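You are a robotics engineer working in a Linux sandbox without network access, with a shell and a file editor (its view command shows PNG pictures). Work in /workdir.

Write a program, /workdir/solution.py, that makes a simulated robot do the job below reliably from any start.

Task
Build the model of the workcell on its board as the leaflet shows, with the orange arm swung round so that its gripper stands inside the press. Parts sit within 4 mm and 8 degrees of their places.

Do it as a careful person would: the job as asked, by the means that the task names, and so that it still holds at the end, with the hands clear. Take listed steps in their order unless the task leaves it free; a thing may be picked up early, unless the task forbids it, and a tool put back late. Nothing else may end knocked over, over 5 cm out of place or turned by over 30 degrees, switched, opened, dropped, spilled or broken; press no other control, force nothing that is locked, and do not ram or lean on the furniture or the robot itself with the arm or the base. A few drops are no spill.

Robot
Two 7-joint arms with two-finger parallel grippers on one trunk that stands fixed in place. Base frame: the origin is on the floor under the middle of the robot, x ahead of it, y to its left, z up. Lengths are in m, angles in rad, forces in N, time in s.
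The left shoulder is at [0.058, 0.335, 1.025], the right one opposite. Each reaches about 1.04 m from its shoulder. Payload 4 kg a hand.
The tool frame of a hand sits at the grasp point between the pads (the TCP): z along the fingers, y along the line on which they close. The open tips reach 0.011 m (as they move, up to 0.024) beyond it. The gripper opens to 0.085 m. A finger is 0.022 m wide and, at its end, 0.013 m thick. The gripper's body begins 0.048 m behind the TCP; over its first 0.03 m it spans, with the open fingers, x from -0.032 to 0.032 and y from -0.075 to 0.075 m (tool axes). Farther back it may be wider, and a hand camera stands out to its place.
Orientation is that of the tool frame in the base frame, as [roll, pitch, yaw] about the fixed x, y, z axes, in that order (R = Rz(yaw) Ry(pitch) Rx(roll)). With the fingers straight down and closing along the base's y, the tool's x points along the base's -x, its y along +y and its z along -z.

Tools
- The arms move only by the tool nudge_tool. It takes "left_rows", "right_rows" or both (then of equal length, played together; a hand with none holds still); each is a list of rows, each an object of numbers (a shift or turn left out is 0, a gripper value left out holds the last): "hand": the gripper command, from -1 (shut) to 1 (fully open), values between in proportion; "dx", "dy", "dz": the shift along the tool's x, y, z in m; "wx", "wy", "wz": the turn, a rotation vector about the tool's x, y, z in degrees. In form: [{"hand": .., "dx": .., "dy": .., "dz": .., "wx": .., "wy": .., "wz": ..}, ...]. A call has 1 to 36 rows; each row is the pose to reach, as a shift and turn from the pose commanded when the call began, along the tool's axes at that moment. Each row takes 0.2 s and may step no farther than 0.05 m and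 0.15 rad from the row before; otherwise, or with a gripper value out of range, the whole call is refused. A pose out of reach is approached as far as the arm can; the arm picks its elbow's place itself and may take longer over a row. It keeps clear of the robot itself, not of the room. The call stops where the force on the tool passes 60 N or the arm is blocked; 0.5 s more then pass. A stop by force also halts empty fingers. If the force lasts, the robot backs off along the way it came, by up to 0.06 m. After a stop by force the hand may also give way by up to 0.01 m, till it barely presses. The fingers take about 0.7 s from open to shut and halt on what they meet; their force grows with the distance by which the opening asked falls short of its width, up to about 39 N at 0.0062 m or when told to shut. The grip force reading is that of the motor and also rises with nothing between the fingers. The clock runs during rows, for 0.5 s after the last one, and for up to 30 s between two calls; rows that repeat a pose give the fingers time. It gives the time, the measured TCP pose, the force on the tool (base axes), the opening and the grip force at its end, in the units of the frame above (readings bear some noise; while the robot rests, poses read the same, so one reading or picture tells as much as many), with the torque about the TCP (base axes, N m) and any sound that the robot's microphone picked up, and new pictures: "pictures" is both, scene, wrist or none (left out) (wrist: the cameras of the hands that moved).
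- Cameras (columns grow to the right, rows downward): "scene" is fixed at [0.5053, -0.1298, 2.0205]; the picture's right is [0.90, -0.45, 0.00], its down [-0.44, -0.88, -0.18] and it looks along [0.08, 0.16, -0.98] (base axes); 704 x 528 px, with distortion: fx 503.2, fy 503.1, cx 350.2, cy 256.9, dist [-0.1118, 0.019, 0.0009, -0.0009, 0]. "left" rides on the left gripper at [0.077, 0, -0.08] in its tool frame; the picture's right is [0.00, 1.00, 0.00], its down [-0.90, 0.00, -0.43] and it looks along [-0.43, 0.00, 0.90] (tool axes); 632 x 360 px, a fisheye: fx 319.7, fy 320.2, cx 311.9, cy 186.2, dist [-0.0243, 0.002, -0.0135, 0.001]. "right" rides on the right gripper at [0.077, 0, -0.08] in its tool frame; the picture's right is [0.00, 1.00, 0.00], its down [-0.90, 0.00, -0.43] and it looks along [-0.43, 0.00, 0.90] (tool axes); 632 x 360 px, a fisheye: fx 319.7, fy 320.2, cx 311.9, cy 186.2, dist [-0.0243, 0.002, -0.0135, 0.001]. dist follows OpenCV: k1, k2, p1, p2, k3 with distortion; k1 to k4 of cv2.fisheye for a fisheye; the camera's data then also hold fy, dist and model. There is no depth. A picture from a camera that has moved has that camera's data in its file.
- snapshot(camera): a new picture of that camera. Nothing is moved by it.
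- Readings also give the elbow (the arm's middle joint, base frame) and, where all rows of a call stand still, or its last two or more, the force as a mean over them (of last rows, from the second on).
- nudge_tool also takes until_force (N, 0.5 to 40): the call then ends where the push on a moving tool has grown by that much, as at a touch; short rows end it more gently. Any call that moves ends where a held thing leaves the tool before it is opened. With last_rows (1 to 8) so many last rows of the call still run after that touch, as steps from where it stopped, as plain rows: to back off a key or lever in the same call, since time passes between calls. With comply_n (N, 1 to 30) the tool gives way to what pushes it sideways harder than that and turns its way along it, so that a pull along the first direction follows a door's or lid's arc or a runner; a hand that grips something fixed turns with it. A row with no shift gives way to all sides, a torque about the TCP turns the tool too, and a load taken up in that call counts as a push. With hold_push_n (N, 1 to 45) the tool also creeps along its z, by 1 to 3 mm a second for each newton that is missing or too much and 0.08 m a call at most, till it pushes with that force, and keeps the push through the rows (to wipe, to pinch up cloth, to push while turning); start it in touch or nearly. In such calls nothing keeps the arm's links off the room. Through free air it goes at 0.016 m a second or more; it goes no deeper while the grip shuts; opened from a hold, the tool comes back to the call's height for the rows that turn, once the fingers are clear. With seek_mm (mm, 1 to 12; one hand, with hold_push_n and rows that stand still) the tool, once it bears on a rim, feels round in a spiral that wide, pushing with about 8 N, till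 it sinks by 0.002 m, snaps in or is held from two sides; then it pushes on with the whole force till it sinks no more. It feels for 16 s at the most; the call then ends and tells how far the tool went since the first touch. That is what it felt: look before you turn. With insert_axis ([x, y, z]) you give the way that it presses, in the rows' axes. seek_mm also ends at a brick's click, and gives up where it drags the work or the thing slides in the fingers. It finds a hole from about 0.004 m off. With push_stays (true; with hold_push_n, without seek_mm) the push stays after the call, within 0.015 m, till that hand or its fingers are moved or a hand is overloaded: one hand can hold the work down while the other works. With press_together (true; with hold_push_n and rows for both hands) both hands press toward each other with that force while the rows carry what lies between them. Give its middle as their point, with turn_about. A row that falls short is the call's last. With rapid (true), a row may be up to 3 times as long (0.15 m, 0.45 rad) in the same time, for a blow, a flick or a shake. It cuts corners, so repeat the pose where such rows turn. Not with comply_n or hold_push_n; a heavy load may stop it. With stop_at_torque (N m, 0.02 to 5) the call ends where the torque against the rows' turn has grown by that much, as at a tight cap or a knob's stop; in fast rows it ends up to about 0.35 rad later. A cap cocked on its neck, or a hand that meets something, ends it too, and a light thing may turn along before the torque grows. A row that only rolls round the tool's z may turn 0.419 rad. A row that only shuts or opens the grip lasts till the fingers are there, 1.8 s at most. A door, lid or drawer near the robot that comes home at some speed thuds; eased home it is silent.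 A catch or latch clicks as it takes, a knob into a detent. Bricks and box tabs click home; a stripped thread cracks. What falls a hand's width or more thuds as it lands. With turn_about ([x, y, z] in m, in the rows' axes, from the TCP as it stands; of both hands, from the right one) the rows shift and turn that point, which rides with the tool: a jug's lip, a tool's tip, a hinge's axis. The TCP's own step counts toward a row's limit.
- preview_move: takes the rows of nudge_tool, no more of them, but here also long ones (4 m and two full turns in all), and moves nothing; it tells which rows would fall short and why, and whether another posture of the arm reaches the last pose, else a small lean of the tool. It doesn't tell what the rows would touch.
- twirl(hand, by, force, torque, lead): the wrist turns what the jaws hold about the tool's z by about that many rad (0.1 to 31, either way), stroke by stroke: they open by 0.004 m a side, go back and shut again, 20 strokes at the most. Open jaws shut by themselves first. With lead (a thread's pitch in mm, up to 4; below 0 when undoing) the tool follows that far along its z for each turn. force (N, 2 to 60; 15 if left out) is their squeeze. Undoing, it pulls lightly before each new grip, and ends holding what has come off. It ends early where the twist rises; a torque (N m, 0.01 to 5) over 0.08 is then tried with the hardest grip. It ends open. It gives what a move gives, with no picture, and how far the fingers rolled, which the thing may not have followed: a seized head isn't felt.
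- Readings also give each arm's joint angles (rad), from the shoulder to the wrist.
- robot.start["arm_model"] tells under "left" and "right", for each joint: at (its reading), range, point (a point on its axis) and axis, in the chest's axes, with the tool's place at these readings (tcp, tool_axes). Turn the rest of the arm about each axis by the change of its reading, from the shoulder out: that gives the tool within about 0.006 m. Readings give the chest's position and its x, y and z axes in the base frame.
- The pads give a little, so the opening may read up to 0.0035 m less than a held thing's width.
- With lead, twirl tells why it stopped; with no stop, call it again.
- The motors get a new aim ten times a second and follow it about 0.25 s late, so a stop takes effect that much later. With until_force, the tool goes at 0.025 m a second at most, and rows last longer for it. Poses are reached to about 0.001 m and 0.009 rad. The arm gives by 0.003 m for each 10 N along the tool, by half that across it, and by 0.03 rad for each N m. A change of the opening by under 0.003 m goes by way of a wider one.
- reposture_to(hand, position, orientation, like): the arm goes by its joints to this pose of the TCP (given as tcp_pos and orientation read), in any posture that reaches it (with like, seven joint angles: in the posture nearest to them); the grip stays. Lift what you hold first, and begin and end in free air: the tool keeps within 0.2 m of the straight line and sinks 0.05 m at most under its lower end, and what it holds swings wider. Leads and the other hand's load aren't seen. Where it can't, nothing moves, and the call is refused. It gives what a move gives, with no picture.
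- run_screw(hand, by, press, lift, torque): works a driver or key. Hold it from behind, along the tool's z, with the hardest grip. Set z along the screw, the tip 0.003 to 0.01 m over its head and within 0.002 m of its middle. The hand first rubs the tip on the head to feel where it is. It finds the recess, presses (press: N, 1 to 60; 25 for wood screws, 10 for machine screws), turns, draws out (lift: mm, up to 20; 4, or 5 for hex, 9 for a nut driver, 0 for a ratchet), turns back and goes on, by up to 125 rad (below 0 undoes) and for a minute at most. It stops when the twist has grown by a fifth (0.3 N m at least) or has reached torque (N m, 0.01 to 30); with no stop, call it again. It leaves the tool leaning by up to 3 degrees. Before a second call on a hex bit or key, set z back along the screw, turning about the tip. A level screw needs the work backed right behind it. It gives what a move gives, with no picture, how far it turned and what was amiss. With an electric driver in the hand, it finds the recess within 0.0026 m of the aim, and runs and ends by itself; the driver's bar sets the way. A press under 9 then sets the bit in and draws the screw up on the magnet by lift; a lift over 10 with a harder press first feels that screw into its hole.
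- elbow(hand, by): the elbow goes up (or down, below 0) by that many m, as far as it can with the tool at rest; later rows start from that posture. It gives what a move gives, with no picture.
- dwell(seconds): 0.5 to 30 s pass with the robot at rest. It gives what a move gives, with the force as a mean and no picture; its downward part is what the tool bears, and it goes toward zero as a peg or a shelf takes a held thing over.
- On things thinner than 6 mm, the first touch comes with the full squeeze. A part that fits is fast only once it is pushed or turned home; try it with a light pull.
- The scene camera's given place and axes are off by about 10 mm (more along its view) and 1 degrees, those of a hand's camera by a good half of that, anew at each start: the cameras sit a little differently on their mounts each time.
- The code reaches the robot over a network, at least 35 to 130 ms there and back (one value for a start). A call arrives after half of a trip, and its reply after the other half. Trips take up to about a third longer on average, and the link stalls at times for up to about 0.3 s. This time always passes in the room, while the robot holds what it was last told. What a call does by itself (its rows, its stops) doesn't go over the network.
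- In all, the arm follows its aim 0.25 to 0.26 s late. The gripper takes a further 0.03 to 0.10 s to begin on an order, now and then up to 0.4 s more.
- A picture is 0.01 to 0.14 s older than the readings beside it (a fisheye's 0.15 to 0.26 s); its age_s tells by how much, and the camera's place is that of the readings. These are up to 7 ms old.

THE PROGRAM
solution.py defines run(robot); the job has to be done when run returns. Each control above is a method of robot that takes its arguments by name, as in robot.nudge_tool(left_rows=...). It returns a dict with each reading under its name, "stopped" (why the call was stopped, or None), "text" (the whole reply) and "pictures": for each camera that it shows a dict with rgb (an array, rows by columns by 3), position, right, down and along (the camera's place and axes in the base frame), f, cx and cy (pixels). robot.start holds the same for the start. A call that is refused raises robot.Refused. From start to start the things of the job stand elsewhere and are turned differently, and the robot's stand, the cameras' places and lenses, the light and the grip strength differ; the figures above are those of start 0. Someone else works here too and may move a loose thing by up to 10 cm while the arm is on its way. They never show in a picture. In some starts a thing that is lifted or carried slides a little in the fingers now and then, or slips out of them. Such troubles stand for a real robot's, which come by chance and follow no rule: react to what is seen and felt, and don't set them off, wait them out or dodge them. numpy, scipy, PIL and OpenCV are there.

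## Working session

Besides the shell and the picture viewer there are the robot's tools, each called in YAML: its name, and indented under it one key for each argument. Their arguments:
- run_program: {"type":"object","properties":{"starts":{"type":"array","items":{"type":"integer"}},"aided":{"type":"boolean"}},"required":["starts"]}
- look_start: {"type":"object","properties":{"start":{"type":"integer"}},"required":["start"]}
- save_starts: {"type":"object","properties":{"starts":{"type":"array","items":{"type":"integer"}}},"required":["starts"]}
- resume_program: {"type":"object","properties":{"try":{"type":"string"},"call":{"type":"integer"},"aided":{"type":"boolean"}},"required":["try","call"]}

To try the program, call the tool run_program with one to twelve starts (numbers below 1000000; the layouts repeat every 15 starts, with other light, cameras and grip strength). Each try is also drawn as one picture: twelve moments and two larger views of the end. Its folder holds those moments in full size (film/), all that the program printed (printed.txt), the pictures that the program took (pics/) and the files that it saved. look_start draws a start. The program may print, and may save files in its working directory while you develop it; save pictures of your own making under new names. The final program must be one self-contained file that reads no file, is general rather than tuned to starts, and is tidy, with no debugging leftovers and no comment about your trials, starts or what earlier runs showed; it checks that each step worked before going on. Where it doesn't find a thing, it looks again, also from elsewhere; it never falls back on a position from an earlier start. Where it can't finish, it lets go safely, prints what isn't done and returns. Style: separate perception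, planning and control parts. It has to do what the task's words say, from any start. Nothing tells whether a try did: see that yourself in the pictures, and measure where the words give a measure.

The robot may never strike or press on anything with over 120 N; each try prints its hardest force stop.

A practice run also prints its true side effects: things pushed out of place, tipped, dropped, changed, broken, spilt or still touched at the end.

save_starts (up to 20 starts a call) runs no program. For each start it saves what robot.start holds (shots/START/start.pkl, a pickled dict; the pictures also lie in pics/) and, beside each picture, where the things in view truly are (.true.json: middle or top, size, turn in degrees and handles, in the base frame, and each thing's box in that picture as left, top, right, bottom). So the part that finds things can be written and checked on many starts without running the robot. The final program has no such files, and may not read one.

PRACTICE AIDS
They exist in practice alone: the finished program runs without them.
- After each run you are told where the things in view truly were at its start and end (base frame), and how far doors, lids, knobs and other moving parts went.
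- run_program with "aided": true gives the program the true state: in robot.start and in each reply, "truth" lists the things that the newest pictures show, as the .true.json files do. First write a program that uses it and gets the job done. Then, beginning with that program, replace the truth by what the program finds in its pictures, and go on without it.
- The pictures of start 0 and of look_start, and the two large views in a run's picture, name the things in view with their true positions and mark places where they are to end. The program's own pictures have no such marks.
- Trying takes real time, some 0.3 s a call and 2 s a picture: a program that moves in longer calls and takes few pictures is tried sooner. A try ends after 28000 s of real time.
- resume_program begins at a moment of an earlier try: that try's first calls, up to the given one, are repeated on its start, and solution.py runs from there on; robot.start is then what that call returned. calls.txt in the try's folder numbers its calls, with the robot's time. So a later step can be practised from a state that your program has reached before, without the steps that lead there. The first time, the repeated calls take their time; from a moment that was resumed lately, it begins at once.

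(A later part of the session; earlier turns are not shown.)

```bash
cd /workdir && cat src/20_see.py src/25_search.py
```

```text
# ======================================================================================
# Perception
# ======================================================================================

BEVEL = 0.9 * MM


class View:
    """One picture of a hand's fisheye camera, with the camera's pose and that of the tool."""

    def __init__(self, picture, tool, gap, pose):
        self.rgb = np.asarray(picture["rgb"])
        self.focal = np.array([picture["f"], picture.get("fy", picture["f"])])
        self.centre = np.array([picture["cx"], picture["cy"]])
        self.bend = np.asarray(picture["dist"], float)
        self.tool, self.gap, self.pose = tool, gap, pose
        self.smooth = cv2.GaussianBlur(self.rgb.astype(np.float32), (0, 0), 0.6)
        self.soft = cv2.GaussianBlur(self.smooth, (0, 0), 0.8)
        self.free = self._unblocked()
        self.colours, self.likenesses = self._colours(), {}

    def project(self, points, pose=None):
        local = apply(inverse(self.pose if pose is None else pose), points)
        side = np.hypot(local[..., 0], local[..., 1]) + 1e-12
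        angle = np.minimum(np.arctan2(side, local[..., 2]), 1.3)
        square = angle ** 2
        k1, k2, k3, k4 = self.bend[:4]
        scale = angle * (1 + square * (k1 + square * (k2 + square * (k3 + square * k4)))) / side
        return local[..., :2] * scale[..., None] * self.focal + self.centre

    def _unblocked(self):
        """The pixels that show the room: neither the fingers nor the dark corners."""
        height, width = self.rgb.shape[:2]
        free = np.zeros((height, width), np.uint8)
        cv2.circle(free, tuple(int(c) for c in self.centre), int(self.focal[0] * 0.98), 1, -1)
        free[:4], free[-4:], free[:, :4], free[:, -4:] = 0, 0, 0, 0
        self.field = free.astype(bool)
        for low, high in hand_boxes(self.gap)[:8]:
            corners = np.array(list(itertools.product(*[np.linspace(a, b, 4) for a, b in zip(low, high)])))
            outline = cv2.convexHull(self.project(apply(self.tool, corners)).round().astype(np.int32))
            cv2.fillConvexPoly(free, outline, 0)
            cv2.polylines(free, [outline], True, 0, 5)
        return free.astype(bool)

    def _colours(self):
        """The picture in the terms of COLOURS, which hardly depend on the light."""
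        red, green, blue = np.log(self.smooth + 6).transpose(2, 0, 1)
        colours = np.dstack([green, red - green, blue - green])
        wood = self.free & (np.abs(colours - [5.1, 0.24, -0.4]) < [0.8, 0.16, 0.25]).all(2)
        return colours - (np.median(colours[wood], axis=0) if wood.mean() > 0.02 else [5.1, 0.21, -0.33])

    def likeness(self, material):
        """From 0 to 1, how much each pixel looks like the material."""
        if material not in self.likenesses:
            low, high = np.transpose(COLOURS[material])
            excess = (self.colours - np.clip(self.colours, low, high)) / [0.15, 0.04, 0.05]
            self.likenesses[material] = np.exp(-0.5 * (excess ** 2).sum(2)).astype(np.float32)
        return self.likenesses[material]

    @staticmethod
    def lookup(image, pixels):
        columns = np.clip(pixels[..., 0] + 0.5, 0, image.shape[1] - 1).astype(int)
        return image[np.clip(pixels[..., 1] + 0.5, 0, image.shape[0] - 1).astype(int), columns]

    def hidden(self, points, others):
        """Which points lie behind the fingers or other things, or outside the picture."""
        hidden = ~self.lookup(self.free, self.project(points))
        rays = points - self.pose[:3, 3]
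        for shape, pose in others:
            hidden |= shape.cast(pose, self.pose[:3, 3], unit(rays))[0] < np.linalg.norm(rays, axis=1) - MM
        return hidden


class Outline:
    """The edges of a shape that a view should show, as points with the direction across them."""

    def __init__(self, view, shape, pose, others=(), lone=True):
        self.view, eye = view, view.pose[:3, 3]
        points = apply(pose, shape.edge_points)
        keep = np.flatnonzero(view.lookup(view.free, view.project(points)))
        points, tangents = points[keep], shape.edge_tangents[keep] @ pose[:3, :3].T
        reach, rays = np.linalg.norm(points - eye, axis=1), unit(points - eye)
        across = np.cross(rays, tangents)
        good = np.linalg.norm(across, axis=1) > 0.3
        across = unit(across)
        probes = unit(rays + across * (np.array([-2.4, -0.4, 0.4, 2.4]) / view.focal[0])[:, None, None])
        distance, normal, material, smooth = [
            values.reshape(4, len(keep), *values.shape[1:]) for values in shape.cast(pose, eye, probes.reshape(-1, 3))]
        distance = np.minimum(distance, 9.0)

        def differ(a, b):
            bent = (normal[a] * normal[b]).sum(1) < np.where(smooth[a] & smooth[b], 0.3, 0.9)
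            spot = probes[b] * distance[b, :, None] - probes[a] * distance[a, :, None]
            apart = np.abs((spot * normal[a]).sum(1)) > 3 * MM
            return (material[a] != material[b]) | ((material[a] != NOTHING) & (bent | apart))

        good &= differ(1, 2) & (np.abs(np.minimum(distance[1], distance[2]) - reach) < 1.5 * MM)
        if lone:
            good &= ~differ(0, 1) & ~differ(2, 3)
        for side in (-4, 4):
            aside = points[good] + across[good] * (side * reach[good] / view.focal[0])[:, None]
            good[good] = ~view.hidden(aside, others)
        # Edges are rounded and lit from above, so the line between a top and a side shows a little down the side.
        crease = (np.abs(distance[1:3] - reach) < 3 * MM).all(0) & (((normal[2] - normal[1]) * across).sum(1) > 0.2)
        upper = np.where(normal[1][:, 2:] > normal[2][:, 2:], normal[1], normal[2])
        points = points - BEVEL * upper * (crease * np.abs(normal[1][:, 2] - normal[2][:, 2]))[:, None]
        self.local, self.trust = shape.edge_points[keep[good]], np.where(crease, 0.5, 1.0)[good]
        blue = np.select([material == BOARD, material == WHITE, np.isin(material, (YELLOW, POCKET))], [0, 1, -1], 0)
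        self.rise = ((blue[2] - blue[1]) * (material[1:3] == BOARD).any(0))[good]
        self.pixels = view.project(points[good])
        along = unit(view.project(points[good] + tangents[good] * 0.1 * MM) - self.pixels)
        self.across = np.c_[-along[:, 1], along[:, 0]]
        forward = view.project(points[good] + across[good] * 0.1 * MM) - self.pixels
        self.across *= np.sign((forward * self.across).sum(1))[:, None]
        self.points = points[good]

    def match(self, reach):
        """How far across each point the picture has its edge (pixels), and a weight for that."""
        steps = np.arange(-reach - 1, reach + 1.01, 0.5)
        if not len(self.points):
            return np.zeros(0), np.zeros(0)
        along = self.across[:, ::-1] * [1, -1]
        line = self.pixels[:, None] + self.across[:, None] * steps[:, None]
        profile = 0
        for side in (-1, 0, 1):
            spots = (line + side * along[:, None]).astype(np.float32)
            profile = profile + cv2.remap(self.view.smooth, spots[..., 0], spots[..., 1], cv2.INTER_CUBIC) / 3
        slope = profile[:, 2:] - profile[:, :-2]
        strength = np.sqrt((slope ** 2).mean(2)) * (slope[..., 2] * self.rise[:, None] >= 0)
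        before, here, after = strength[:, :-2], strength[:, 1:-1], strength[:, 2:]
        merit = np.where((here >= before) & (here > after), here, 0) * np.exp(-0.5 * (steps[2:-2] / reach) ** 2)
        rows, best = np.arange(len(merit)), merit.argmax(1)
        before, here, after = before[rows, best], here[rows, best], after[rows, best]
        offset = steps[2:-2][best] + 0.25 * (after - before) / np.maximum(2 * here - before - after, 1e-6)
        weight = np.clip((here - 2.5) / 8, 0, 1) * (merit[rows, best] > 0) * self.trust
        return np.where(weight > 0, offset, 0), weight

    def motion(self, pivot):
        """Pixels across the edges for each unit of shift, and of turn about the pivot."""
        shift = np.stack([((self.view.project(self.points + 1e-5 * axis) - self.pixels) * self.across).sum(1)
                          for axis in np.eye(3)], axis=1) / 1e-5
        return np.c_[shift, np.cross(self.points - pivot, shift)]


def solve(rows, offsets, weights, stiffness, pull, scale):
    """Robust least squares with a prior. Gives the step and its information matrix."""
    step = np.zeros(rows.shape[1])
    for width in (3, 2, 1.4, 1, 1, 1):
        trust = weights / (1 + ((offsets - rows @ step) / (scale * width)) ** 2) ** 2 / (2 * scale) ** 2
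        information = rows.T @ (rows * trust[:, None]) + stiffness
        step = np.linalg.solve(information, rows.T @ (offsets * trust) + stiffness @ pull)
    return step, information


def slack(shift, turn, axes=np.eye(3)):
    """The stiffness of a prior with these spreads (mm, degrees) along and about the given axes."""
    stiffness = np.zeros((6, 6))
    stiffness[:3, :3] = axes @ np.diag(1 / (np.ones(3) * shift * MM) ** 2) @ axes.T
    stiffness[3:, 3:] = axes @ np.diag(1 / np.radians(np.ones(3) * turn) ** 2) @ axes.T
    return stiffness


class Fit:
    """A fitted pose, the share of its edges that were found in place, their number and the pose's spread."""

    def __init__(self, pose, support, count, information):
        self.pose, self.support, self.count = pose, support, count
        self.spread = np.sqrt(np.diag(np.linalg.inv(information)))


def fit_pose(views, shape, pose, stiffness, others=(), reaches=(5, 3, 2, 2), expected=None):
    """Moves a shape till its edges lie on those in the pictures."""
    expected = pose if expected is None else expected
    for reach in reaches:
        outlines = [Outline(view, shape, pose, others) for view in views]
        offsets, weights = np.hstack([outline.match(reach) for outline in outlines])
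        rows = np.vstack([outline.motion(pose[:3, 3]) for outline in outlines])
        scale = reach / 4 + 0.3 * (len(views) > 1)
        step, information = solve(rows, offsets, weights, stiffness, step_between(pose, expected), scale)
        pose = moved(pose, step, pose[:3, 3])
    found = (np.abs(offsets - rows @ step) < 0.3 + scale) & (weights > 0.1)
    return Fit(pose, found.sum() / max(len(found), 1), len(found), information)


def colour_share(views, shape, pose, others=()):
    """How well the pictures show the shape's colours where it would be, from 0 to 1."""
    some = slice(None, None, 1 + len(shape.face_points) // 1000)
    points, normals = apply(pose, shape.face_points[some]), shape.face_normals[some] @ pose[:3, :3].T
    values = [np.zeros(1)]
    for view in views:
        eye = view.pose[:3, 3]
        rays = unit(points - eye)
        seen = np.flatnonzero((normals * rays).sum(1) < -0.25)
        seen = seen[shape.cast(pose, eye, rays[seen])[0] > np.linalg.norm(points[seen] - eye, axis=1) - MM]
        seen = seen[~view.hidden(points[seen], others)]
        pixels, materials = view.project(points[seen]), shape.face_materials[some][seen]
        values += [view.lookup(view.likeness(material), pixels[materials == material]) for material in set(materials)]
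    return np.concatenate(values).mean()


class Stencil:
    """A shape as it looks from straight above: its edges, and spots on its top faces."""

    def __init__(self, shape, rest, ceiling=np.inf):
        self.rest = rest
        eye = apply(rest, shape.middle) + 5 * UP

        def tops(points):
            rays = unit(points - eye)
            distance, _, material, _ = shape.cast(rest, eye, rays)
            return eye[2] + rays[:, 2] * np.minimum(distance, 9.0), material

        points = apply(rest, shape.edge_points)
        across = np.cross(UP, shape.edge_tangents @ rest[:3, :3].T)
        level = np.linalg.norm(across, axis=1) > 0.5
        points, across = points[level], unit(across[level])
        (left, one), (right, other) = tops(points + across * MM), tops(points - across * MM)
        keep = (np.abs(np.maximum(left, right) - points[:, 2]) < 2 * MM) & (points[:, 2] < ceiling)
        keep &= (np.abs(left - right) > 3 * MM) | (one != other)
        keep = self._some(np.flatnonzero(keep), 70)
        self.edges, self.bearings = points[keep], np.arctan2(across[keep, 1], across[keep, 0])
        points = apply(rest, shape.face_points)
        keep = points[:, 2] < ceiling
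        for aside in np.array([(1, 0, 0), (-1, 0, 0), (0, 1, 0), (0, -1, 0)]) * 1.2 * MM:
            height, material = tops(points + aside)
            keep &= (np.abs(height - points[:, 2]) < 2.5 * MM) & (material == shape.face_materials)
        keep = self._some(np.flatnonzero(keep), 40)
        self.spots, self.materials = points[keep], shape.face_materials[keep]
        self.radius = np.linalg.norm(self.edges[:, :2], axis=1).max()

    @staticmethod
    def _some(rows, count):
        return np.random.default_rng(0).permutation(rows)[:count]


@functools.cache
def stencils(kind):
    """One stencil for each way in which a kind of thing can lie, upright first."""
    if kind in ("board", "leaflet"):
        return [Stencil(SHAPES[kind], np.eye(4), ceiling=0.13)]
    return [Stencil(SHAPES[kind], rest) for rest in SHAPES[kind].rests()]


class Relief:
    """What some views show on level planes over a patch of the table, for sliding stencils across."""

    STOREY = 4 * MM

    def __init__(self, views, low, high, margin, cell=2 * MM):
        self.views, self.cell, self.border = views, cell, int(margin / cell) + 2
        xs, ys = [a + cell * np.arange(-self.border, int((b - a) / cell) + 1 + self.border) for a, b in zip(low, high)]
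        self.grid = np.dstack(np.meshgrid(xs, ys, indexing="ij"))
        self.size = np.array(self.grid.shape[:2]) - 2 * self.border
        self.sights, self.layers = {}, {}

    def _sights(self, storey):
        if storey not in self.sights:
            points = np.dstack([self.grid, np.full(self.grid.shape[:2], storey * self.STOREY)])
            self.sights[storey] = []
            for view in self.views:
                pixels = view.project(points).astype(np.float32)
                self.sights[storey].append((view, pixels, view.lookup(view.free, pixels)))
        return self.sights[storey]

    def layer(self, height, material=None):
        """The mean over the views of how much a plane looks like a material, or else of its edges' directions."""
        key = (round(height / self.STOREY), material)
        if key not in self.layers:
            total, count = 0, 0
            for view, pixels, seen in self._sights(key[0]):
                if material is None:
                    flat = cv2.remap(view.soft, pixels, None, cv2.INTER_LINEAR)
                    dx, dy = [cv2.Sobel(flat, cv2.CV_32F, *order, scale=0.25) for order in ((0, 1), (1, 0))]
                    xx, yy, xy = [(a * b).mean(2) for a, b in ((dx, dx), (dy, dy), (dx, dy))]
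                    value = np.stack([xx - yy, 2 * xy]) / (xx + yy + 12 ** 2)
                else:
                    value = cv2.remap(view.likeness(material), pixels, None, cv2.INTER_LINEAR)[None]
                total, count = total + value * seen, count + seen
            mean = (total / np.maximum(count, min(1.5, len(self.views)))).astype(np.float32)
            self.layers[key] = [cv2.GaussianBlur(plane, (0, 0), 0.8) for plane in mean]
        return self.layers[key]

    def _scores(self, stencil, pose, colour):
        terms = []
        for point, bearing in zip(apply(pose, stencil.edges), 2 * (stencil.bearings + np.radians(yaw_of(pose)))):
            terms += [(point, plane, share / len(stencil.edges))
                      for plane, share in zip(self.layer(point[2]), (np.cos(bearing), np.sin(bearing)))]
        for point, material in zip(apply(pose, stencil.spots), stencil.materials if colour else ()):
            terms.append((point, self.layer(point[2], material)[0], colour / len(stencil.spots)))
        scores = np.zeros(self.size, np.float32)
        for point, plane, weight in terms:
            i, j = np.round(point[:2] / self.cell).astype(int) + self.border
            cv2.scaleAdd(plane[i:i + self.size[0], j:j + self.size[1]], float(weight), scores, scores)
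        return scores

    def search(self, stencil, heights, yaws, colour=0.0):
        """Yields (score, pose) for a stencil that stands at one of the heights, the best place first."""
        poses = [frame((0, 0, height), yaw) for height in heights for yaw in yaws]
        scores = np.array([self._scores(stencil, pose, colour) for pose in poses])
        best = scores.max(0)
        peaks = np.argwhere(best == maximum_filter(best, 7))
        for i, j in peaks[np.argsort(-best[tuple(peaks.T)])[:100]]:
            place = [*self.grid[i + self.border, j + self.border], 0]
            yield best[i, j], shifted(poses[scores[:, i, j].argmax()], place) @ stencil.rest


def find_board(view, guess=None):
    """The board's pose as one view has it, near a guess or anywhere on the bench; None if it is not there."""
    stencil = stencils("board")[0]
    if guess is None:
        relief = Relief([view], *BENCH[:, :2], stencil.radius, 5 * MM)
        _, guess = next(relief.search(stencil, np.arange(*BENCH[:, 2], 0.016), np.arange(0, 360, 3)))
    relief = Relief([view], guess[:2, 3] - 0.04, guess[:2, 3] + 0.04, stencil.radius, 3 * MM)
    _, pose = next(relief.search(stencil, guess[2, 3] + np.arange(-3, 4) * 0.008, yaw_of(guess) + np.arange(-3, 4)))
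    fit = fit_pose([view], SHAPES["board"], pose, slack(10, 2), reaches=(8, 6, 4, 3, 2, 2))
    return fit if fit.support > 0.6 and fit.count > 120 else None


def calibrate(sightings, mounts):
    """The board's pose and the cameras' places on the hands that agree best with (side, view, fit) sightings."""
    sides, first = list(mounts), sightings[0][2].pose

    def unpack(x):
        return (frame(first[:3, 3] + x[:3], yaw_of(first) + np.degrees(x[3])),
                {side: mounts[side] @ frame(part[:3], rotation=spin(part[3:]))
                 for side, part in zip(sides, x[4:].reshape(-1, 6))})

    def errors(x):
        board, found = unpack(x)
        rows = [x[4:] / np.tile([8, 8, 8, 15, 15, 15], len(sides)) / MM]
        for side, view, fit in sightings:
            step = step_between(view.tool @ found[side] @ inverse(view.pose) @ fit.pose, board)
            rows.append(step / np.hypot(np.array([0.7, 0.7, 0.6, 2, 2, 1.7]) * MM, 3 * fit.spread))
        return np.concatenate(rows)

    return unpack(least_squares(errors, np.zeros(4 + 6 * len(sides)), loss="soft_l1", f_scale=2, x_scale=MM).x)
```

```bash
cd /workdir && cat src/28_scene.py src/30_plan.py
```

```text
class Scene:
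    """What is known of the bench: the poses of the board and of the things that have been found."""

    def __init__(self, board):
        self.poses, self.fitted, self.held, self.spots = {"board": board}, set(), None, []
        self.table = board[2, 3] - BOARD_THICKNESS * MM

    def things(self, *left_out):
        """Shapes and poses of the things that can hide others."""
        return [(shape_of(name), pose) for name, pose in self.poses.items() if name not in ("board", *left_out)]

    def goal(self, name):
        """Where a part belongs. The orange arm and what it carries point from the pedestal to the press."""
        joint, yaw = JOINTS[name], yaw_of(self.poses["board"])
        if name in ("arm", "forearm", "gripper"):
            away = self.poses["pedestal"][:2, 3] - self.poses["press"][:2, 3]
            yaw = np.degrees(np.arctan2(away[1], away[0]))
        elif joint.base != "board":
            yaw = yaw_of(self.poses[joint.base])
        return frame(apply(self.poses[joint.base], np.array(joint.place) * MM), yaw)

    def nearest_goal(self, name, pose):
        """Of the goals that come to the same for a symmetric part, the one that is nearest to a pose."""
        goal, period = self.goal(name), PERIODS[kind_of(name)]
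        return goal @ frame(yaw=period * np.round(wrap(yaw_of(pose) - yaw_of(goal)) / period))

    def on_board(self, points):
        board = SHAPES["board"]
        return (np.abs(apply(inverse(self.poses["board"]), points)[..., :2]) < board.high[:2]).all(-1)

    def _has_room(self, name, pose):
        """Whether a thing could be there: on the board or beside it, and not inside another thing."""
        points = apply(pose, shape_of(name).face_points[::5])
        feet = points[points[:, 2] < points[:, 2].min() + 5 * MM]
        if abs(self.on_board(feet).mean() - (feet[:, 2].min() > self.table + 4 * MM)) > 0.45:
            return False
        if "leaflet" in self.poses and name != "leaflet":
            local, leaflet = apply(inverse(self.poses["leaflet"]), feet.mean(0)), SHAPES["leaflet"]
            if abs(local[0]) < leaflet.high[0] and local[1] > leaflet.low[1]:
                return False
        return all((shape.depth(apply(inverse(other), points)) < 2 * MM).mean() < 0.2
                   for shape, other in self.things(name)
                   if np.linalg.norm(apply(other, shape.middle) - points.mean(0)) < shape.radius + 0.1)

    def find(self, name, relief, fallen=False):
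        """Searches a patch for a thing that stands on the table, or else that lies anyhow on table or board."""
        kind, shape, others = kind_of(name), shape_of(name), self.things(name)
        guesses = []
        for number, stencil in enumerate(stencils(kind)[:None if fallen else 1]):
            yaws = np.arange(0, 360 if number else PERIODS[kind], np.clip(np.degrees(4 * MM / stencil.radius), 3, 10))
            for level in [self.table] + [self.poses["board"][2, 3]] * fallen:
                found = relief.search(stencil, [level], yaws, colour=0.7)
                guesses += itertools.islice((guess for guess in found if self._has_room(name, guess[1])), 3)
        found = []
        for score, pose in sorted(guesses, key=lambda guess: -guess[0])[:10]:
            points = apply(pose, shape.corners)
            views = sorted(relief.views, key=lambda view: np.linalg.norm(view.pose[:3, 3] - points.mean(0))
                           + view.hidden(points, ()).mean())[:4]
            stiffness = slack([4, 4, 3], [4, 4, 6]) if fallen else slack([4, 4, 0.3], [0.05, 0.05, 6])
            fit = fit_pose(views, shape, pose, stiffness, others, (4, 3, 2, 2))
            merit = fit.support * min(1, 0.3 + colour_share(views, shape, fit.pose, others)) * min(1, fit.count / 100)
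            if merit > (0.3 if kind == "leaflet" else 0.5):
                found.append((score + merit * (kind != "leaflet"), fit.pose))
        if found:
            self.poses[name] = max(found, key=lambda entry: entry[0])[1]
        return bool(found)

    def find_all(self, views):
        """Searches the whole bench for the things that are still missing. Gives the names of those not found."""
        if "leaflet" not in self.poses:
            self.find("leaflet", Relief(views, BENCH[0, :2], BENCH[1, :2] + [0.1, 0], 0.25, 4 * MM))
        relief = Relief(views, *BENCH[:, :2], 0.11)
        missing = [name for name in JOINTS if name not in self.poses and not self.find(name, relief)]
        self.spots = self.spots or [np.r_[apply(pose, shape.middle)[:2], self.table] for shape, pose in self.things("leaflet")]
        fences = ["right fence", "left fence"]
        if all(name in self.poses and name not in self.fitted for name in fences):
            self.poses.update(zip(fences, sorted((self.poses[name] for name in fences), key=lambda pose: pose[1, 3])))
        return missing

    def steady(self, view, load=()):
        """Corrects a view's pose by where it shows the board."""
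        board = self.poses["board"]
        fit = fit_pose([view], SHAPES["board"], board, slack(1.5, 0.2), self.things() + list(load), (6, 4, 2, 2))
        if fit.support > 0.45 and fit.count > 60:
            view.pose = board @ inverse(fit.pose) @ view.pose

    def refit(self, name, view, stiffness, reaches, load=()):
        return fit_pose([view], shape_of(name), self.poses[name], stiffness, self.things(name) + list(load), reaches)

    def gone(self, view, load=()):
        """The loose parts that the view should show well, but does not."""
        names = []
        for name in set(self.poses) & set(JOINTS) - self.fitted:
            points = apply(self.poses[name], shape_of(name).face_points[::20])
            others = self.things(name) + list(load)
            if np.linalg.norm(points.mean(0) - view.pose[:3, 3]) < 0.35 and view.hidden(points, others).mean() < 0.4:
                fit = self.refit(name, view, slack([2, 2, 0.5], [0.1, 0.1, 2]), (5, 3, 2), load)
                colour = colour_share([view], shape_of(name), fit.pose, others)
                if fit.count > 20 and fit.support < 0.4 and colour < 0.3:
                    names.append(name)
        return names


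class Load:
    """A part between the fingers, kept as its pose in the frame of the hand's camera."""

    def __init__(self, name, view, expected, others):
        self.name, self.shape = name, shape_of(name)
        along = unit(np.cross(UP, view.tool[:3, 1]))
        fits = [fit_pose([view], self.shape, shifted(expected, along * shift * MM), slack([3, 3, 0.7], [0.2, 0.2, 2]),
                         others, (10, 6, 4, 3, 2, 2)) for shift in (0, -4, 4, -8, 8)]
        best = max(fits, key=lambda fit: fit.support)
        best = fits[0] if fits[0].support > best.support - 0.05 else best
        self.place, self.support = inverse(view.pose) @ best.pose, best.support

    def seen_from(self, camera):
        return camera @ self.place

    def follow(self, view):
        """Takes note if the part has slid or turned between the pads. False if it is not there any more."""
        pose, axes = self.seen_from(view.pose), view.tool[:3, :3]
        kept = fit_pose([view], self.shape, pose, slack(0.15, 0.1), reaches=(2, 2))
        if kept.support > self.support - 0.1:
            return True
        starts = [moved(pose, np.r_[-UP * drop * MM, axes[:, 1] * np.radians(turn)], view.tool[:3, 3])
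                  for drop in (0, 5, 10) for turn in (0, -6, 6, -14, 14)]
        slid = max((fit_pose([view], self.shape, start, slack([3, 0.3, 3], [0.3, 4, 0.3], axes),
                             reaches=(10, 6, 4, 3, 2, 2)) for start in starts), key=lambda fit: fit.support)
        if slid.support > kept.support + 0.1:
            self.place, self.support = inverse(view.pose) @ slid.pose, slid.support
        return max(kept.support, slid.support) > 0.35


# ======================================================================================
# Planning
# ======================================================================================

SIDES = ("left", "right")
SHOULDERS = {"left": np.array([0.059, 0.335, 1.025]), "right": np.array([0.059, -0.335, 1.025])}
UPPER_ARM, LOWER_ARM, HAND, REACH = 0.422, 0.3147, 0.3095, 0.731
WIDEST = 0.085


@dataclass
class Pinch:
    """Where pads can bear on a part (mm): their line of closing, the width, and how far the tips pass the spots."""
    axis: int
    width: float
    spots: list
    bite: float
    cost: float = 0.0


PINCHES = {
    "conveyor": [Pinch(0, 41.6, [(0, 0, 44)], 14), Pinch(0, 41.6, [(0, -25, 44), (0, 25, 44)], 14, 1.5)],
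    "vat": [Pinch(0, 49.8, [(0, 0, 72)], 14), Pinch(1, 59.6, [(0, 0, 72)], 14, 0.3),
            Pinch(0, 49.8, [(0, 0, 55)], 14, 1), Pinch(1, 59.6, [(0, 0, 55)], 14, 1.3)],
    "press": [Pinch(0, 43.2, [(0, 0, 63.5)], 5.5), Pinch(0, 48, [(0, -31, 100), (0, 31, 100)], 14, 1.5),
              Pinch(0, 49.6, [(0, -18, 42), (0, 18, 42), (0, 0, 42)], 12, 1), Pinch(1, 71.7, [(0, 0, 42)], 12, 2)],
    "fence": [Pinch(1, 4, [(x, 0, z) for x in {-aside, aside}], 12, (aside / 40) ** 2 + (88 - z) / 50)
              for aside in (0, 15, 30) for z in (88, 78)],
    "pedestal": [Pinch(axis, 43.8, [(0, 0, 16.5)], 5.5) for axis in (0, 1)],
    "arm": [Pinch(1, 17.5, [(-11, 0, 50)], 5.5)] + [Pinch(axis, 37.8, [(0, 0, 15)], 6, 2) for axis in (0, 1)],
    "forearm": [Pinch(1, 19.3, [(0, 0, 9)], 6), Pinch(1, 14.3, [(-28, 0, 8)], 5, 1.5)],
    "gripper": [Pinch(1, 17.5, [(0, 0, 8)], 5), Pinch(1, 35.3, [(-55, 0, 6)], 3, 2.5)],
    "crown": [Pinch(0, 53.8, [(0, 0, 11)], 7), Pinch(0, 53.8, [(0, -20, 11), (0, 20, 11)], 7, 2)],
    "cabinet": [Pinch(0, 23.6, [(0, 0, 26)], 11), Pinch(1, 51.5, [(0, 0, 26)], 11, 0.5)]}


@dataclass
class Grip:
    """A way to hold a part: the tool's pose in the part's frame."""
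    pose: np.ndarray
    spot: np.ndarray
    width: float
    cost: float


@dataclass
class Transfer:
    """One carry. The hand comes at a twist to the part, which the closing pads then take out."""
    name: str
    side: str
    grip: Grip
    twist: float
    opening: float
    goal: np.ndarray
    final: bool
    cost: float

    def aligned(self, pose):
        """The part's pose once the pads have closed on it."""
        return turned(pose, self.twist, apply(pose, self.grip.spot))


@functools.cache
def grips(kind):
    """All grips at which the shut hand touches the part with its pads alone."""
    points, found = SHAPES[kind].face_points, []
    for pinch in PINCHES[kind]:
        width, closing = pinch.width * MM, np.eye(3)[pinch.axis]
        boxes = hand_boxes(width) + np.array([[0.8], [-0.8]]) * MM
        for spot, angle in itertools.product(np.array(pinch.spots) * MM, np.radians(np.arange(0, 360, 5))):
            fingers = spin(closing * angle) @ -UP
            for line, short in itertools.product((closing, -closing), (0, 2, 4) if pinch.bite < 10 else (0,)):
                pose = frame(spot + fingers * ((pinch.bite - short) * MM - fingertip(width)),
                             rotation=np.c_[np.cross(line, fingers), line, fingers])
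                local = apply(inverse(pose), points)[:, None]
                if not ((local > boxes[:, 0]) & (local < boxes[:, 1])).all(2).any():
                    found.append(Grip(pose, spot, width, pinch.cost + short / pinch.bite))
    return found


@functools.cache
def hand_points(gap):
    """Points all over the hand, in its tool frame."""
    points = []
    for number, (low, high) in enumerate(hand_boxes(gap)):
        counts = np.ceil((high - low) / ((5 if number < 2 else 9) * MM)).astype(int) + 1
        cells = np.indices(counts).reshape(3, -1).T
        points.append(low + (high - low) * cells[((cells == 0) | (cells == counts - 1)).any(1)] / (counts - 1))
    return np.vstack(points)


def excess(value, easy, limit):
    """A cost that is 0 up to an easy value, 1 at the limit and infinite beyond it."""
    share = np.maximum((value - easy) / (limit - easy), 0)
    return np.where(share > 1, np.inf, share ** 2)


def strain(side, tools):
    """A cost for how near an arm with its elbow up comes to its limits at each of some tool poses."""
    def angle(a, b):
        return np.degrees(np.arccos(np.clip((a * b).sum(-1), -1, 1)))

    camera, closing, fingers, places = np.moveaxis(tools[..., :3, :], -1, 0)
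    reach = places - HAND * fingers - SHOULDERS[side]
    length, along = np.linalg.norm(reach, axis=-1), unit(reach)
    across = unit(np.cross(UP, along))
    bend = np.arccos(np.minimum((length ** 2 + LOWER_ARM ** 2 - UPPER_ARM ** 2) / (2 * length * LOWER_ARM), 1))
    lower_arm = along * np.cos(bend)[..., None] + np.cross(across, along) * np.sin(bend)[..., None]
    hinge, flex, lean = unit(np.cross(lower_arm, fingers)), angle(lower_arm, fingers), angle(fingers, -UP)
    return (excess(length, 0.70, REACH) + excess(angle(across, hinge), 70, 110) + excess(flex, 35, 12)
            + excess(flex, 100, 113) + excess(angle(-hinge, closing), 110, 155)
            + excess(angle(closing, -np.eye(3)[1]), 100, 140) + 2.5 * excess(lean, 0, 78)
            + excess(angle(camera, UP), 90, 135) + excess(np.abs(closing[..., 2]), 0.1, 0.6))


def within_reach(side, tool):
    """The tool pose, drawn level toward the shoulder if it is too far out."""
    reach = tool[:3, 3] - HAND * tool[:3, 2] - SHOULDERS[side]
    room = np.sqrt(max(REACH ** 2 - reach[2] ** 2, 0.1))
    return shifted(tool, np.r_[unit(reach[:2]) * min(room - np.linalg.norm(reach[:2]), 0), 0])


def way_back(tools):
    """The direction in which the hand leaves a part."""
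    return unit(0.4 * UP - tools[..., :3, 2])


def backed_off(tool, shape, pose):
    """The tool pose, drawn back till the fingertips are clear of a part."""
    tips, way = apply(tool, [0, 0, fingertip(0)]), way_back(tool)
    return shifted(tool, way * max(((apply(pose, shape.corners) - tips) @ way).max() + 15 * MM, 45 * MM))


def cheapest(bounds, cost_of):
    """The least of some results (cost, ...) that are slow to work out, given a lower bound for each cost."""
    best = (np.inf,)
    for index in np.argsort(bounds):
        if bounds[index] >= best[0]:
            break
        best = min(best, cost_of(index), key=lambda result: result[0])
    return best


class HeightMap:
    """The top of some things over a grid."""

    CELL = 2 * MM

    def __init__(self, things, floor=0.0):
        points = np.vstack([np.zeros((1, 3)) + [*BENCH[:, :2].mean(0), floor]]
                           + [apply(pose, np.vstack([shape.face_points, shape.edge_points])) for shape, pose in things])
        self.origin = points[:, :2].min(0) - 20 * self.CELL
        cells = np.round((points[:, :2] - self.origin) / self.CELL).astype(int)
        self.heights, self.grown = np.full(cells.max(0) + 20, floor, np.float32), {}
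        np.maximum.at(self.heights, tuple(cells.T), points[:, 2])

    def lack(self, points, margin, headroom=None):
        """How far the points would have to rise to keep a margin (mm) from the things."""
        if margin not in self.grown:
            size = 2 * round(margin * MM / self.CELL) + 1
            self.grown[margin] = cv2.dilate(self.heights, cv2.getStructuringElement(cv2.MORPH_ELLIPSE, (size, size)))
        i, j = np.clip(((points[:, :2] - self.origin) / self.CELL + 0.5).astype(int), 0, np.array(self.heights.shape) - 1).T
        return (self.grown[margin][i, j] - points[:, 2]).max() + (margin if headroom is None else headroom) * MM


def blend(start, heading, end, count):
    """Tool poses from one to another, the heading going on from the given one and the wrist going straight."""
    first, first_swing = heading_and_swing(start)
    last, last_swing = heading_and_swing(end)
    first = heading + wrap(first - heading)
    poses = []
    for share in np.linspace(0, 1, count + 1):
        rotation = attitude(first + (last - first) * share, first_swing + (last_swing - first_swing) * share)
        place, fingers = (start[:3, 2:] + (end[:3, 2:] - start[:3, 2:]) * share).T[::-1]
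        poses.append(frame(place + HAND * (rotation[:, 2] - fingers) * [1, 1, 0], rotation=rotation))
    return poses


def obstacles(scene):
    """The top of all that is on the bench. While a part is missing, it might be anywhere."""
    unknown = max([2 * shape_of(name).radius for name in JOINTS if name not in scene.poses and name != scene.held],
                  default=0)
    return HeightMap(scene.things() + [(SHAPES["board"], scene.poses["board"])], scene.table + min(unknown, 0.13))


def route(scene, side, start, heading, end, points):
    """Legs of tool poses that go up, across and down, as low as is clear for points that ride with the tool."""
    turn = abs(heading_and_swing(end)[0] - heading) + np.degrees(np.linalg.norm(start[:3, 2] - end[:3, 2]))
    count = int(max(np.linalg.norm(end[:3, 3] - start[:3, 3]) / 0.015, turn / 4)) + 1
    across = [within_reach(side, pose) for pose in blend(start, heading, end, count)]
    if scene:
        things = obstacles(scene)
        for _ in range(3):
            height = max(pose[2, 3] + things.lack(apply(pose, points), 20) for pose in across)
            across = [within_reach(side, shifted(pose, UP * max(height - pose[2, 3], 0))) for pose in across]

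    def upright(tool, top):
        return [within_reach(side, shifted(tool, UP * rise)) for rise in np.linspace(0, top[2, 3] - tool[2, 3], 8)[1:-1]]

    legs = [[start, *upright(start, across[0]), across[0]], across, [across[-1], *upright(end, across[-1])[::-1], end]]
    return [leg for leg in legs if leg is across or np.linalg.norm(leg[0] - leg[-1]) > MM]


def lookout(scene, side, mount, target, distance, heading=0, lean=25):
    """A free tool pose from which the hand's camera looks at a point, as nearly as the arm reaches."""
    rotation = leaning(heading, lean)
    tool = within_reach(side, frame(target - rotation @ (mount[:3, 3] + mount[:3, 2] * distance), rotation=rotation))
    rise = obstacles(scene).lack(apply(tool, hand_points(WIDEST)), 20) if scene else 0
    return within_reach(side, shifted(tool, UP * max(rise, 0)))


class Planner:
    """Chooses how to carry one part: straight to its place, or first to a spot where it can be gripped anew."""

    REGRIP = 4.0

    def __init__(self, scene, name, barred=()):
        self.scene, self.name, self.kind, self.shape = scene, name, kind_of(name), shape_of(name)
        base = JOINTS[name].base
        self.base = [(shape_of(base), scene.poses[base])] * (base != "board")
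        self.floor = HeightMap([(SHAPES["board"], scene.poses["board"])], scene.table)
        self.clutter = HeightMap(scene.things(name, base))
        self.grips = grips(self.kind)
        self.grip_poses = np.array([grip.pose for grip in self.grips])
        self.grip_costs = np.array([[grip.cost + sum(3 * (side == old.side and np.abs(grip.pose - old.grip.pose).max() < 0.1)
                                                     for old in barred) for grip in self.grips] for side in SIDES])
        self.twists = np.arange(-60, 61, 10) if self.kind == "fence" else np.arange(-20, 21, 10)

    def _crowding(self, points):
        if self.floor.lack(points, 4, 2) > 0:
            return np.inf
        return next((cost for margin, cost in ((20, 0), (14, 0.2), (10, 0.6), (7, 1.5), (4, 4))
                     if self.clutter.lack(points, margin) <= 0), np.inf)

    def _access(self, side, tool, grip, opening, pose, outline):
        """The cost of the hand's way in to a part, or out from it."""
        back = backed_off(tool, self.shape, pose)
        if np.linalg.norm(within_reach(side, back) - back) > 3 * MM:
            return np.inf
        points = apply(tool, hand_points(round(opening, 3)))
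        points = np.vstack([points + (back - tool)[:3, 3] * share for share in (0, 0.4, 1)])
        if outline.lack(points, 4, 2) > 0:
            return np.inf
        return self._crowding(np.vstack([points, apply(tool, hand_points(round(grip.width, 3)))]))

    def _strains(self, tools):
        """Costs by side for tool poses, infinite where the hand would be in the table."""
        corners = np.array([corner for low, high in hand_boxes(0.04) for corner in itertools.product(*zip(low, high))])
        lowest = (tools[..., 2, :3] @ corners.T).min(-1) + tools[..., 2, 3]
        return np.array([np.where(lowest > self.scene.table - 3 * MM, strain(side, tools), np.inf) for side in SIDES])

    def _best(self, start, goals):
        """The best Transfer from a pose to one of some (pose, cost, is final) goals, or None."""
        outlines = functools.cache(
            lambda goal: HeightMap([(self.shape, start if goal is None else goals[goal][0]), *self.base]))
        spots = apply(start, [grip.spot for grip in self.grips])
        picks = np.array([frame(yaw=twist) @ start for twist in self.twists]) @ self.grip_poses[:, None]
        picks[..., :3, 3] += spots[:, None] - np.stack([apply(frame(yaw=twist), spots) for twist in self.twists], 1)
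        places = np.array([goal[0] for goal in goals]) @ self.grip_poses[:, None]
        pick_costs = self._strains(picks) + np.abs(self.twists) / (25 if self.kind == "fence" else 8)
        place_costs = self._strains(places) + [goal[1] for goal in goals]

        def pick(arm, number, twist):
            grip, tool = self.grips[number], picks[number, twist]
            swept = [apply(turned(start, self.twists[twist] * share, spots[number]), self.shape.edge_points)
                     for share in (0.5, 1)]
            cost = pick_costs[arm, number, twist] + (self._crowding(np.vstack(swept) + 4 * MM * UP) if self.twists[twist] else 0)
            openings = np.minimum(grip.width + (np.array([22, 13]) + abs(self.twists[twist])) * MM, WIDEST)
            return (*cheapest([cost, cost + 0.5], lambda k: (
                cost + 0.5 * k + self._access(SIDES[arm], tool, grip, openings[k], start, outlines(None)), openings[k])),
                self.twists[twist])

        def place(arm, number, goal):
            grip = self.grips[number]
            return place_costs[arm, number, goal] + self._access(
                SIDES[arm], places[number, goal], grip, release_gap(grip), goals[goal][0], outlines(goal)), goal

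        def carry(index):
            arm, number = divmod(index, len(self.grips))
            cost, *taking = cheapest(pick_costs[arm, number], functools.partial(pick, arm, number))
            if cost == np.inf:
                return (cost,)
            more, *goal = cheapest(place_costs[arm, number], functools.partial(place, arm, number))
            return cost + more + self.grip_costs[arm, number], arm, number, *taking, *goal

        cost, *choice = cheapest((self.grip_costs + pick_costs.min(2) + place_costs.min(2)).ravel(), carry)
        if cost == np.inf:
            return None
        arm, number, opening, twist, goal = choice
        return Transfer(self.name, SIDES[arm], self.grips[number], twist, opening, goals[goal][0], goals[goal][2], cost)

    def _stages(self, rests):
        """Poses in which the part can be put down: on the open middle of the board, or where parts have stood."""
        board, stages, things = self.scene.poses["board"], [], HeightMap(self.scene.things(self.name))
        spots = [*apply(board, [(x * MM, 30 * MM, 0) for x in (-30, 20, 70)]), *self.scene.spots]
        for rest, spot, yaw in itertools.product(rests, spots, yaw_of(board) + np.arange(0, 360, 30)):
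            pose = frame(yaw=yaw) @ rest
            pose = shifted(pose, spot - apply(pose, self.shape.middle) * [1, 1, 0])
            points = apply(pose, self.shape.edge_points)
            feet = apply(inverse(board), points[points[:, 2] < spot[2] + MM] - 2 * MM * UP)
            flat = (SHAPES["board"].depth(feet) < 0).all() or spot[2] < board[2, 3] - 5 * MM
            if flat and things.lack(points, 14) < 0 and self.floor.lack(points, 10, 0) < MM:
                stages.append(pose)
        return stages

    def transfer(self):
        """The first carry of the cheapest way to the part's place, or None."""
        start, goal = self.scene.poses[self.name], self.scene.goal(self.name)
        finals = [goal @ frame(yaw=turn) for turn in range(0, 360, PERIODS[self.kind])]

        def turning(pose):
            return np.linalg.norm(step_between(start, pose)[3:]) / 1.5

        goals = [(pose, turning(pose), True) for pose in finals]
        best = self._best(start, goals)
        rests = self.shape.rests()
        for group, good in ((rests[:1], 3 * self.REGRIP), (rests[1:], np.inf)):
            if best and best.cost < good:
                break
            onward = [(stage, self._best(stage, goals)) for stage in self._stages(group)]
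            goals = goals + [(stage, self.REGRIP + way.cost + turning(stage), False) for stage, way in onward if way]
            best = self._best(start, goals)
        return best


def release_gap(grip):
    return min(grip.width + 13 * MM, WIDEST)
```

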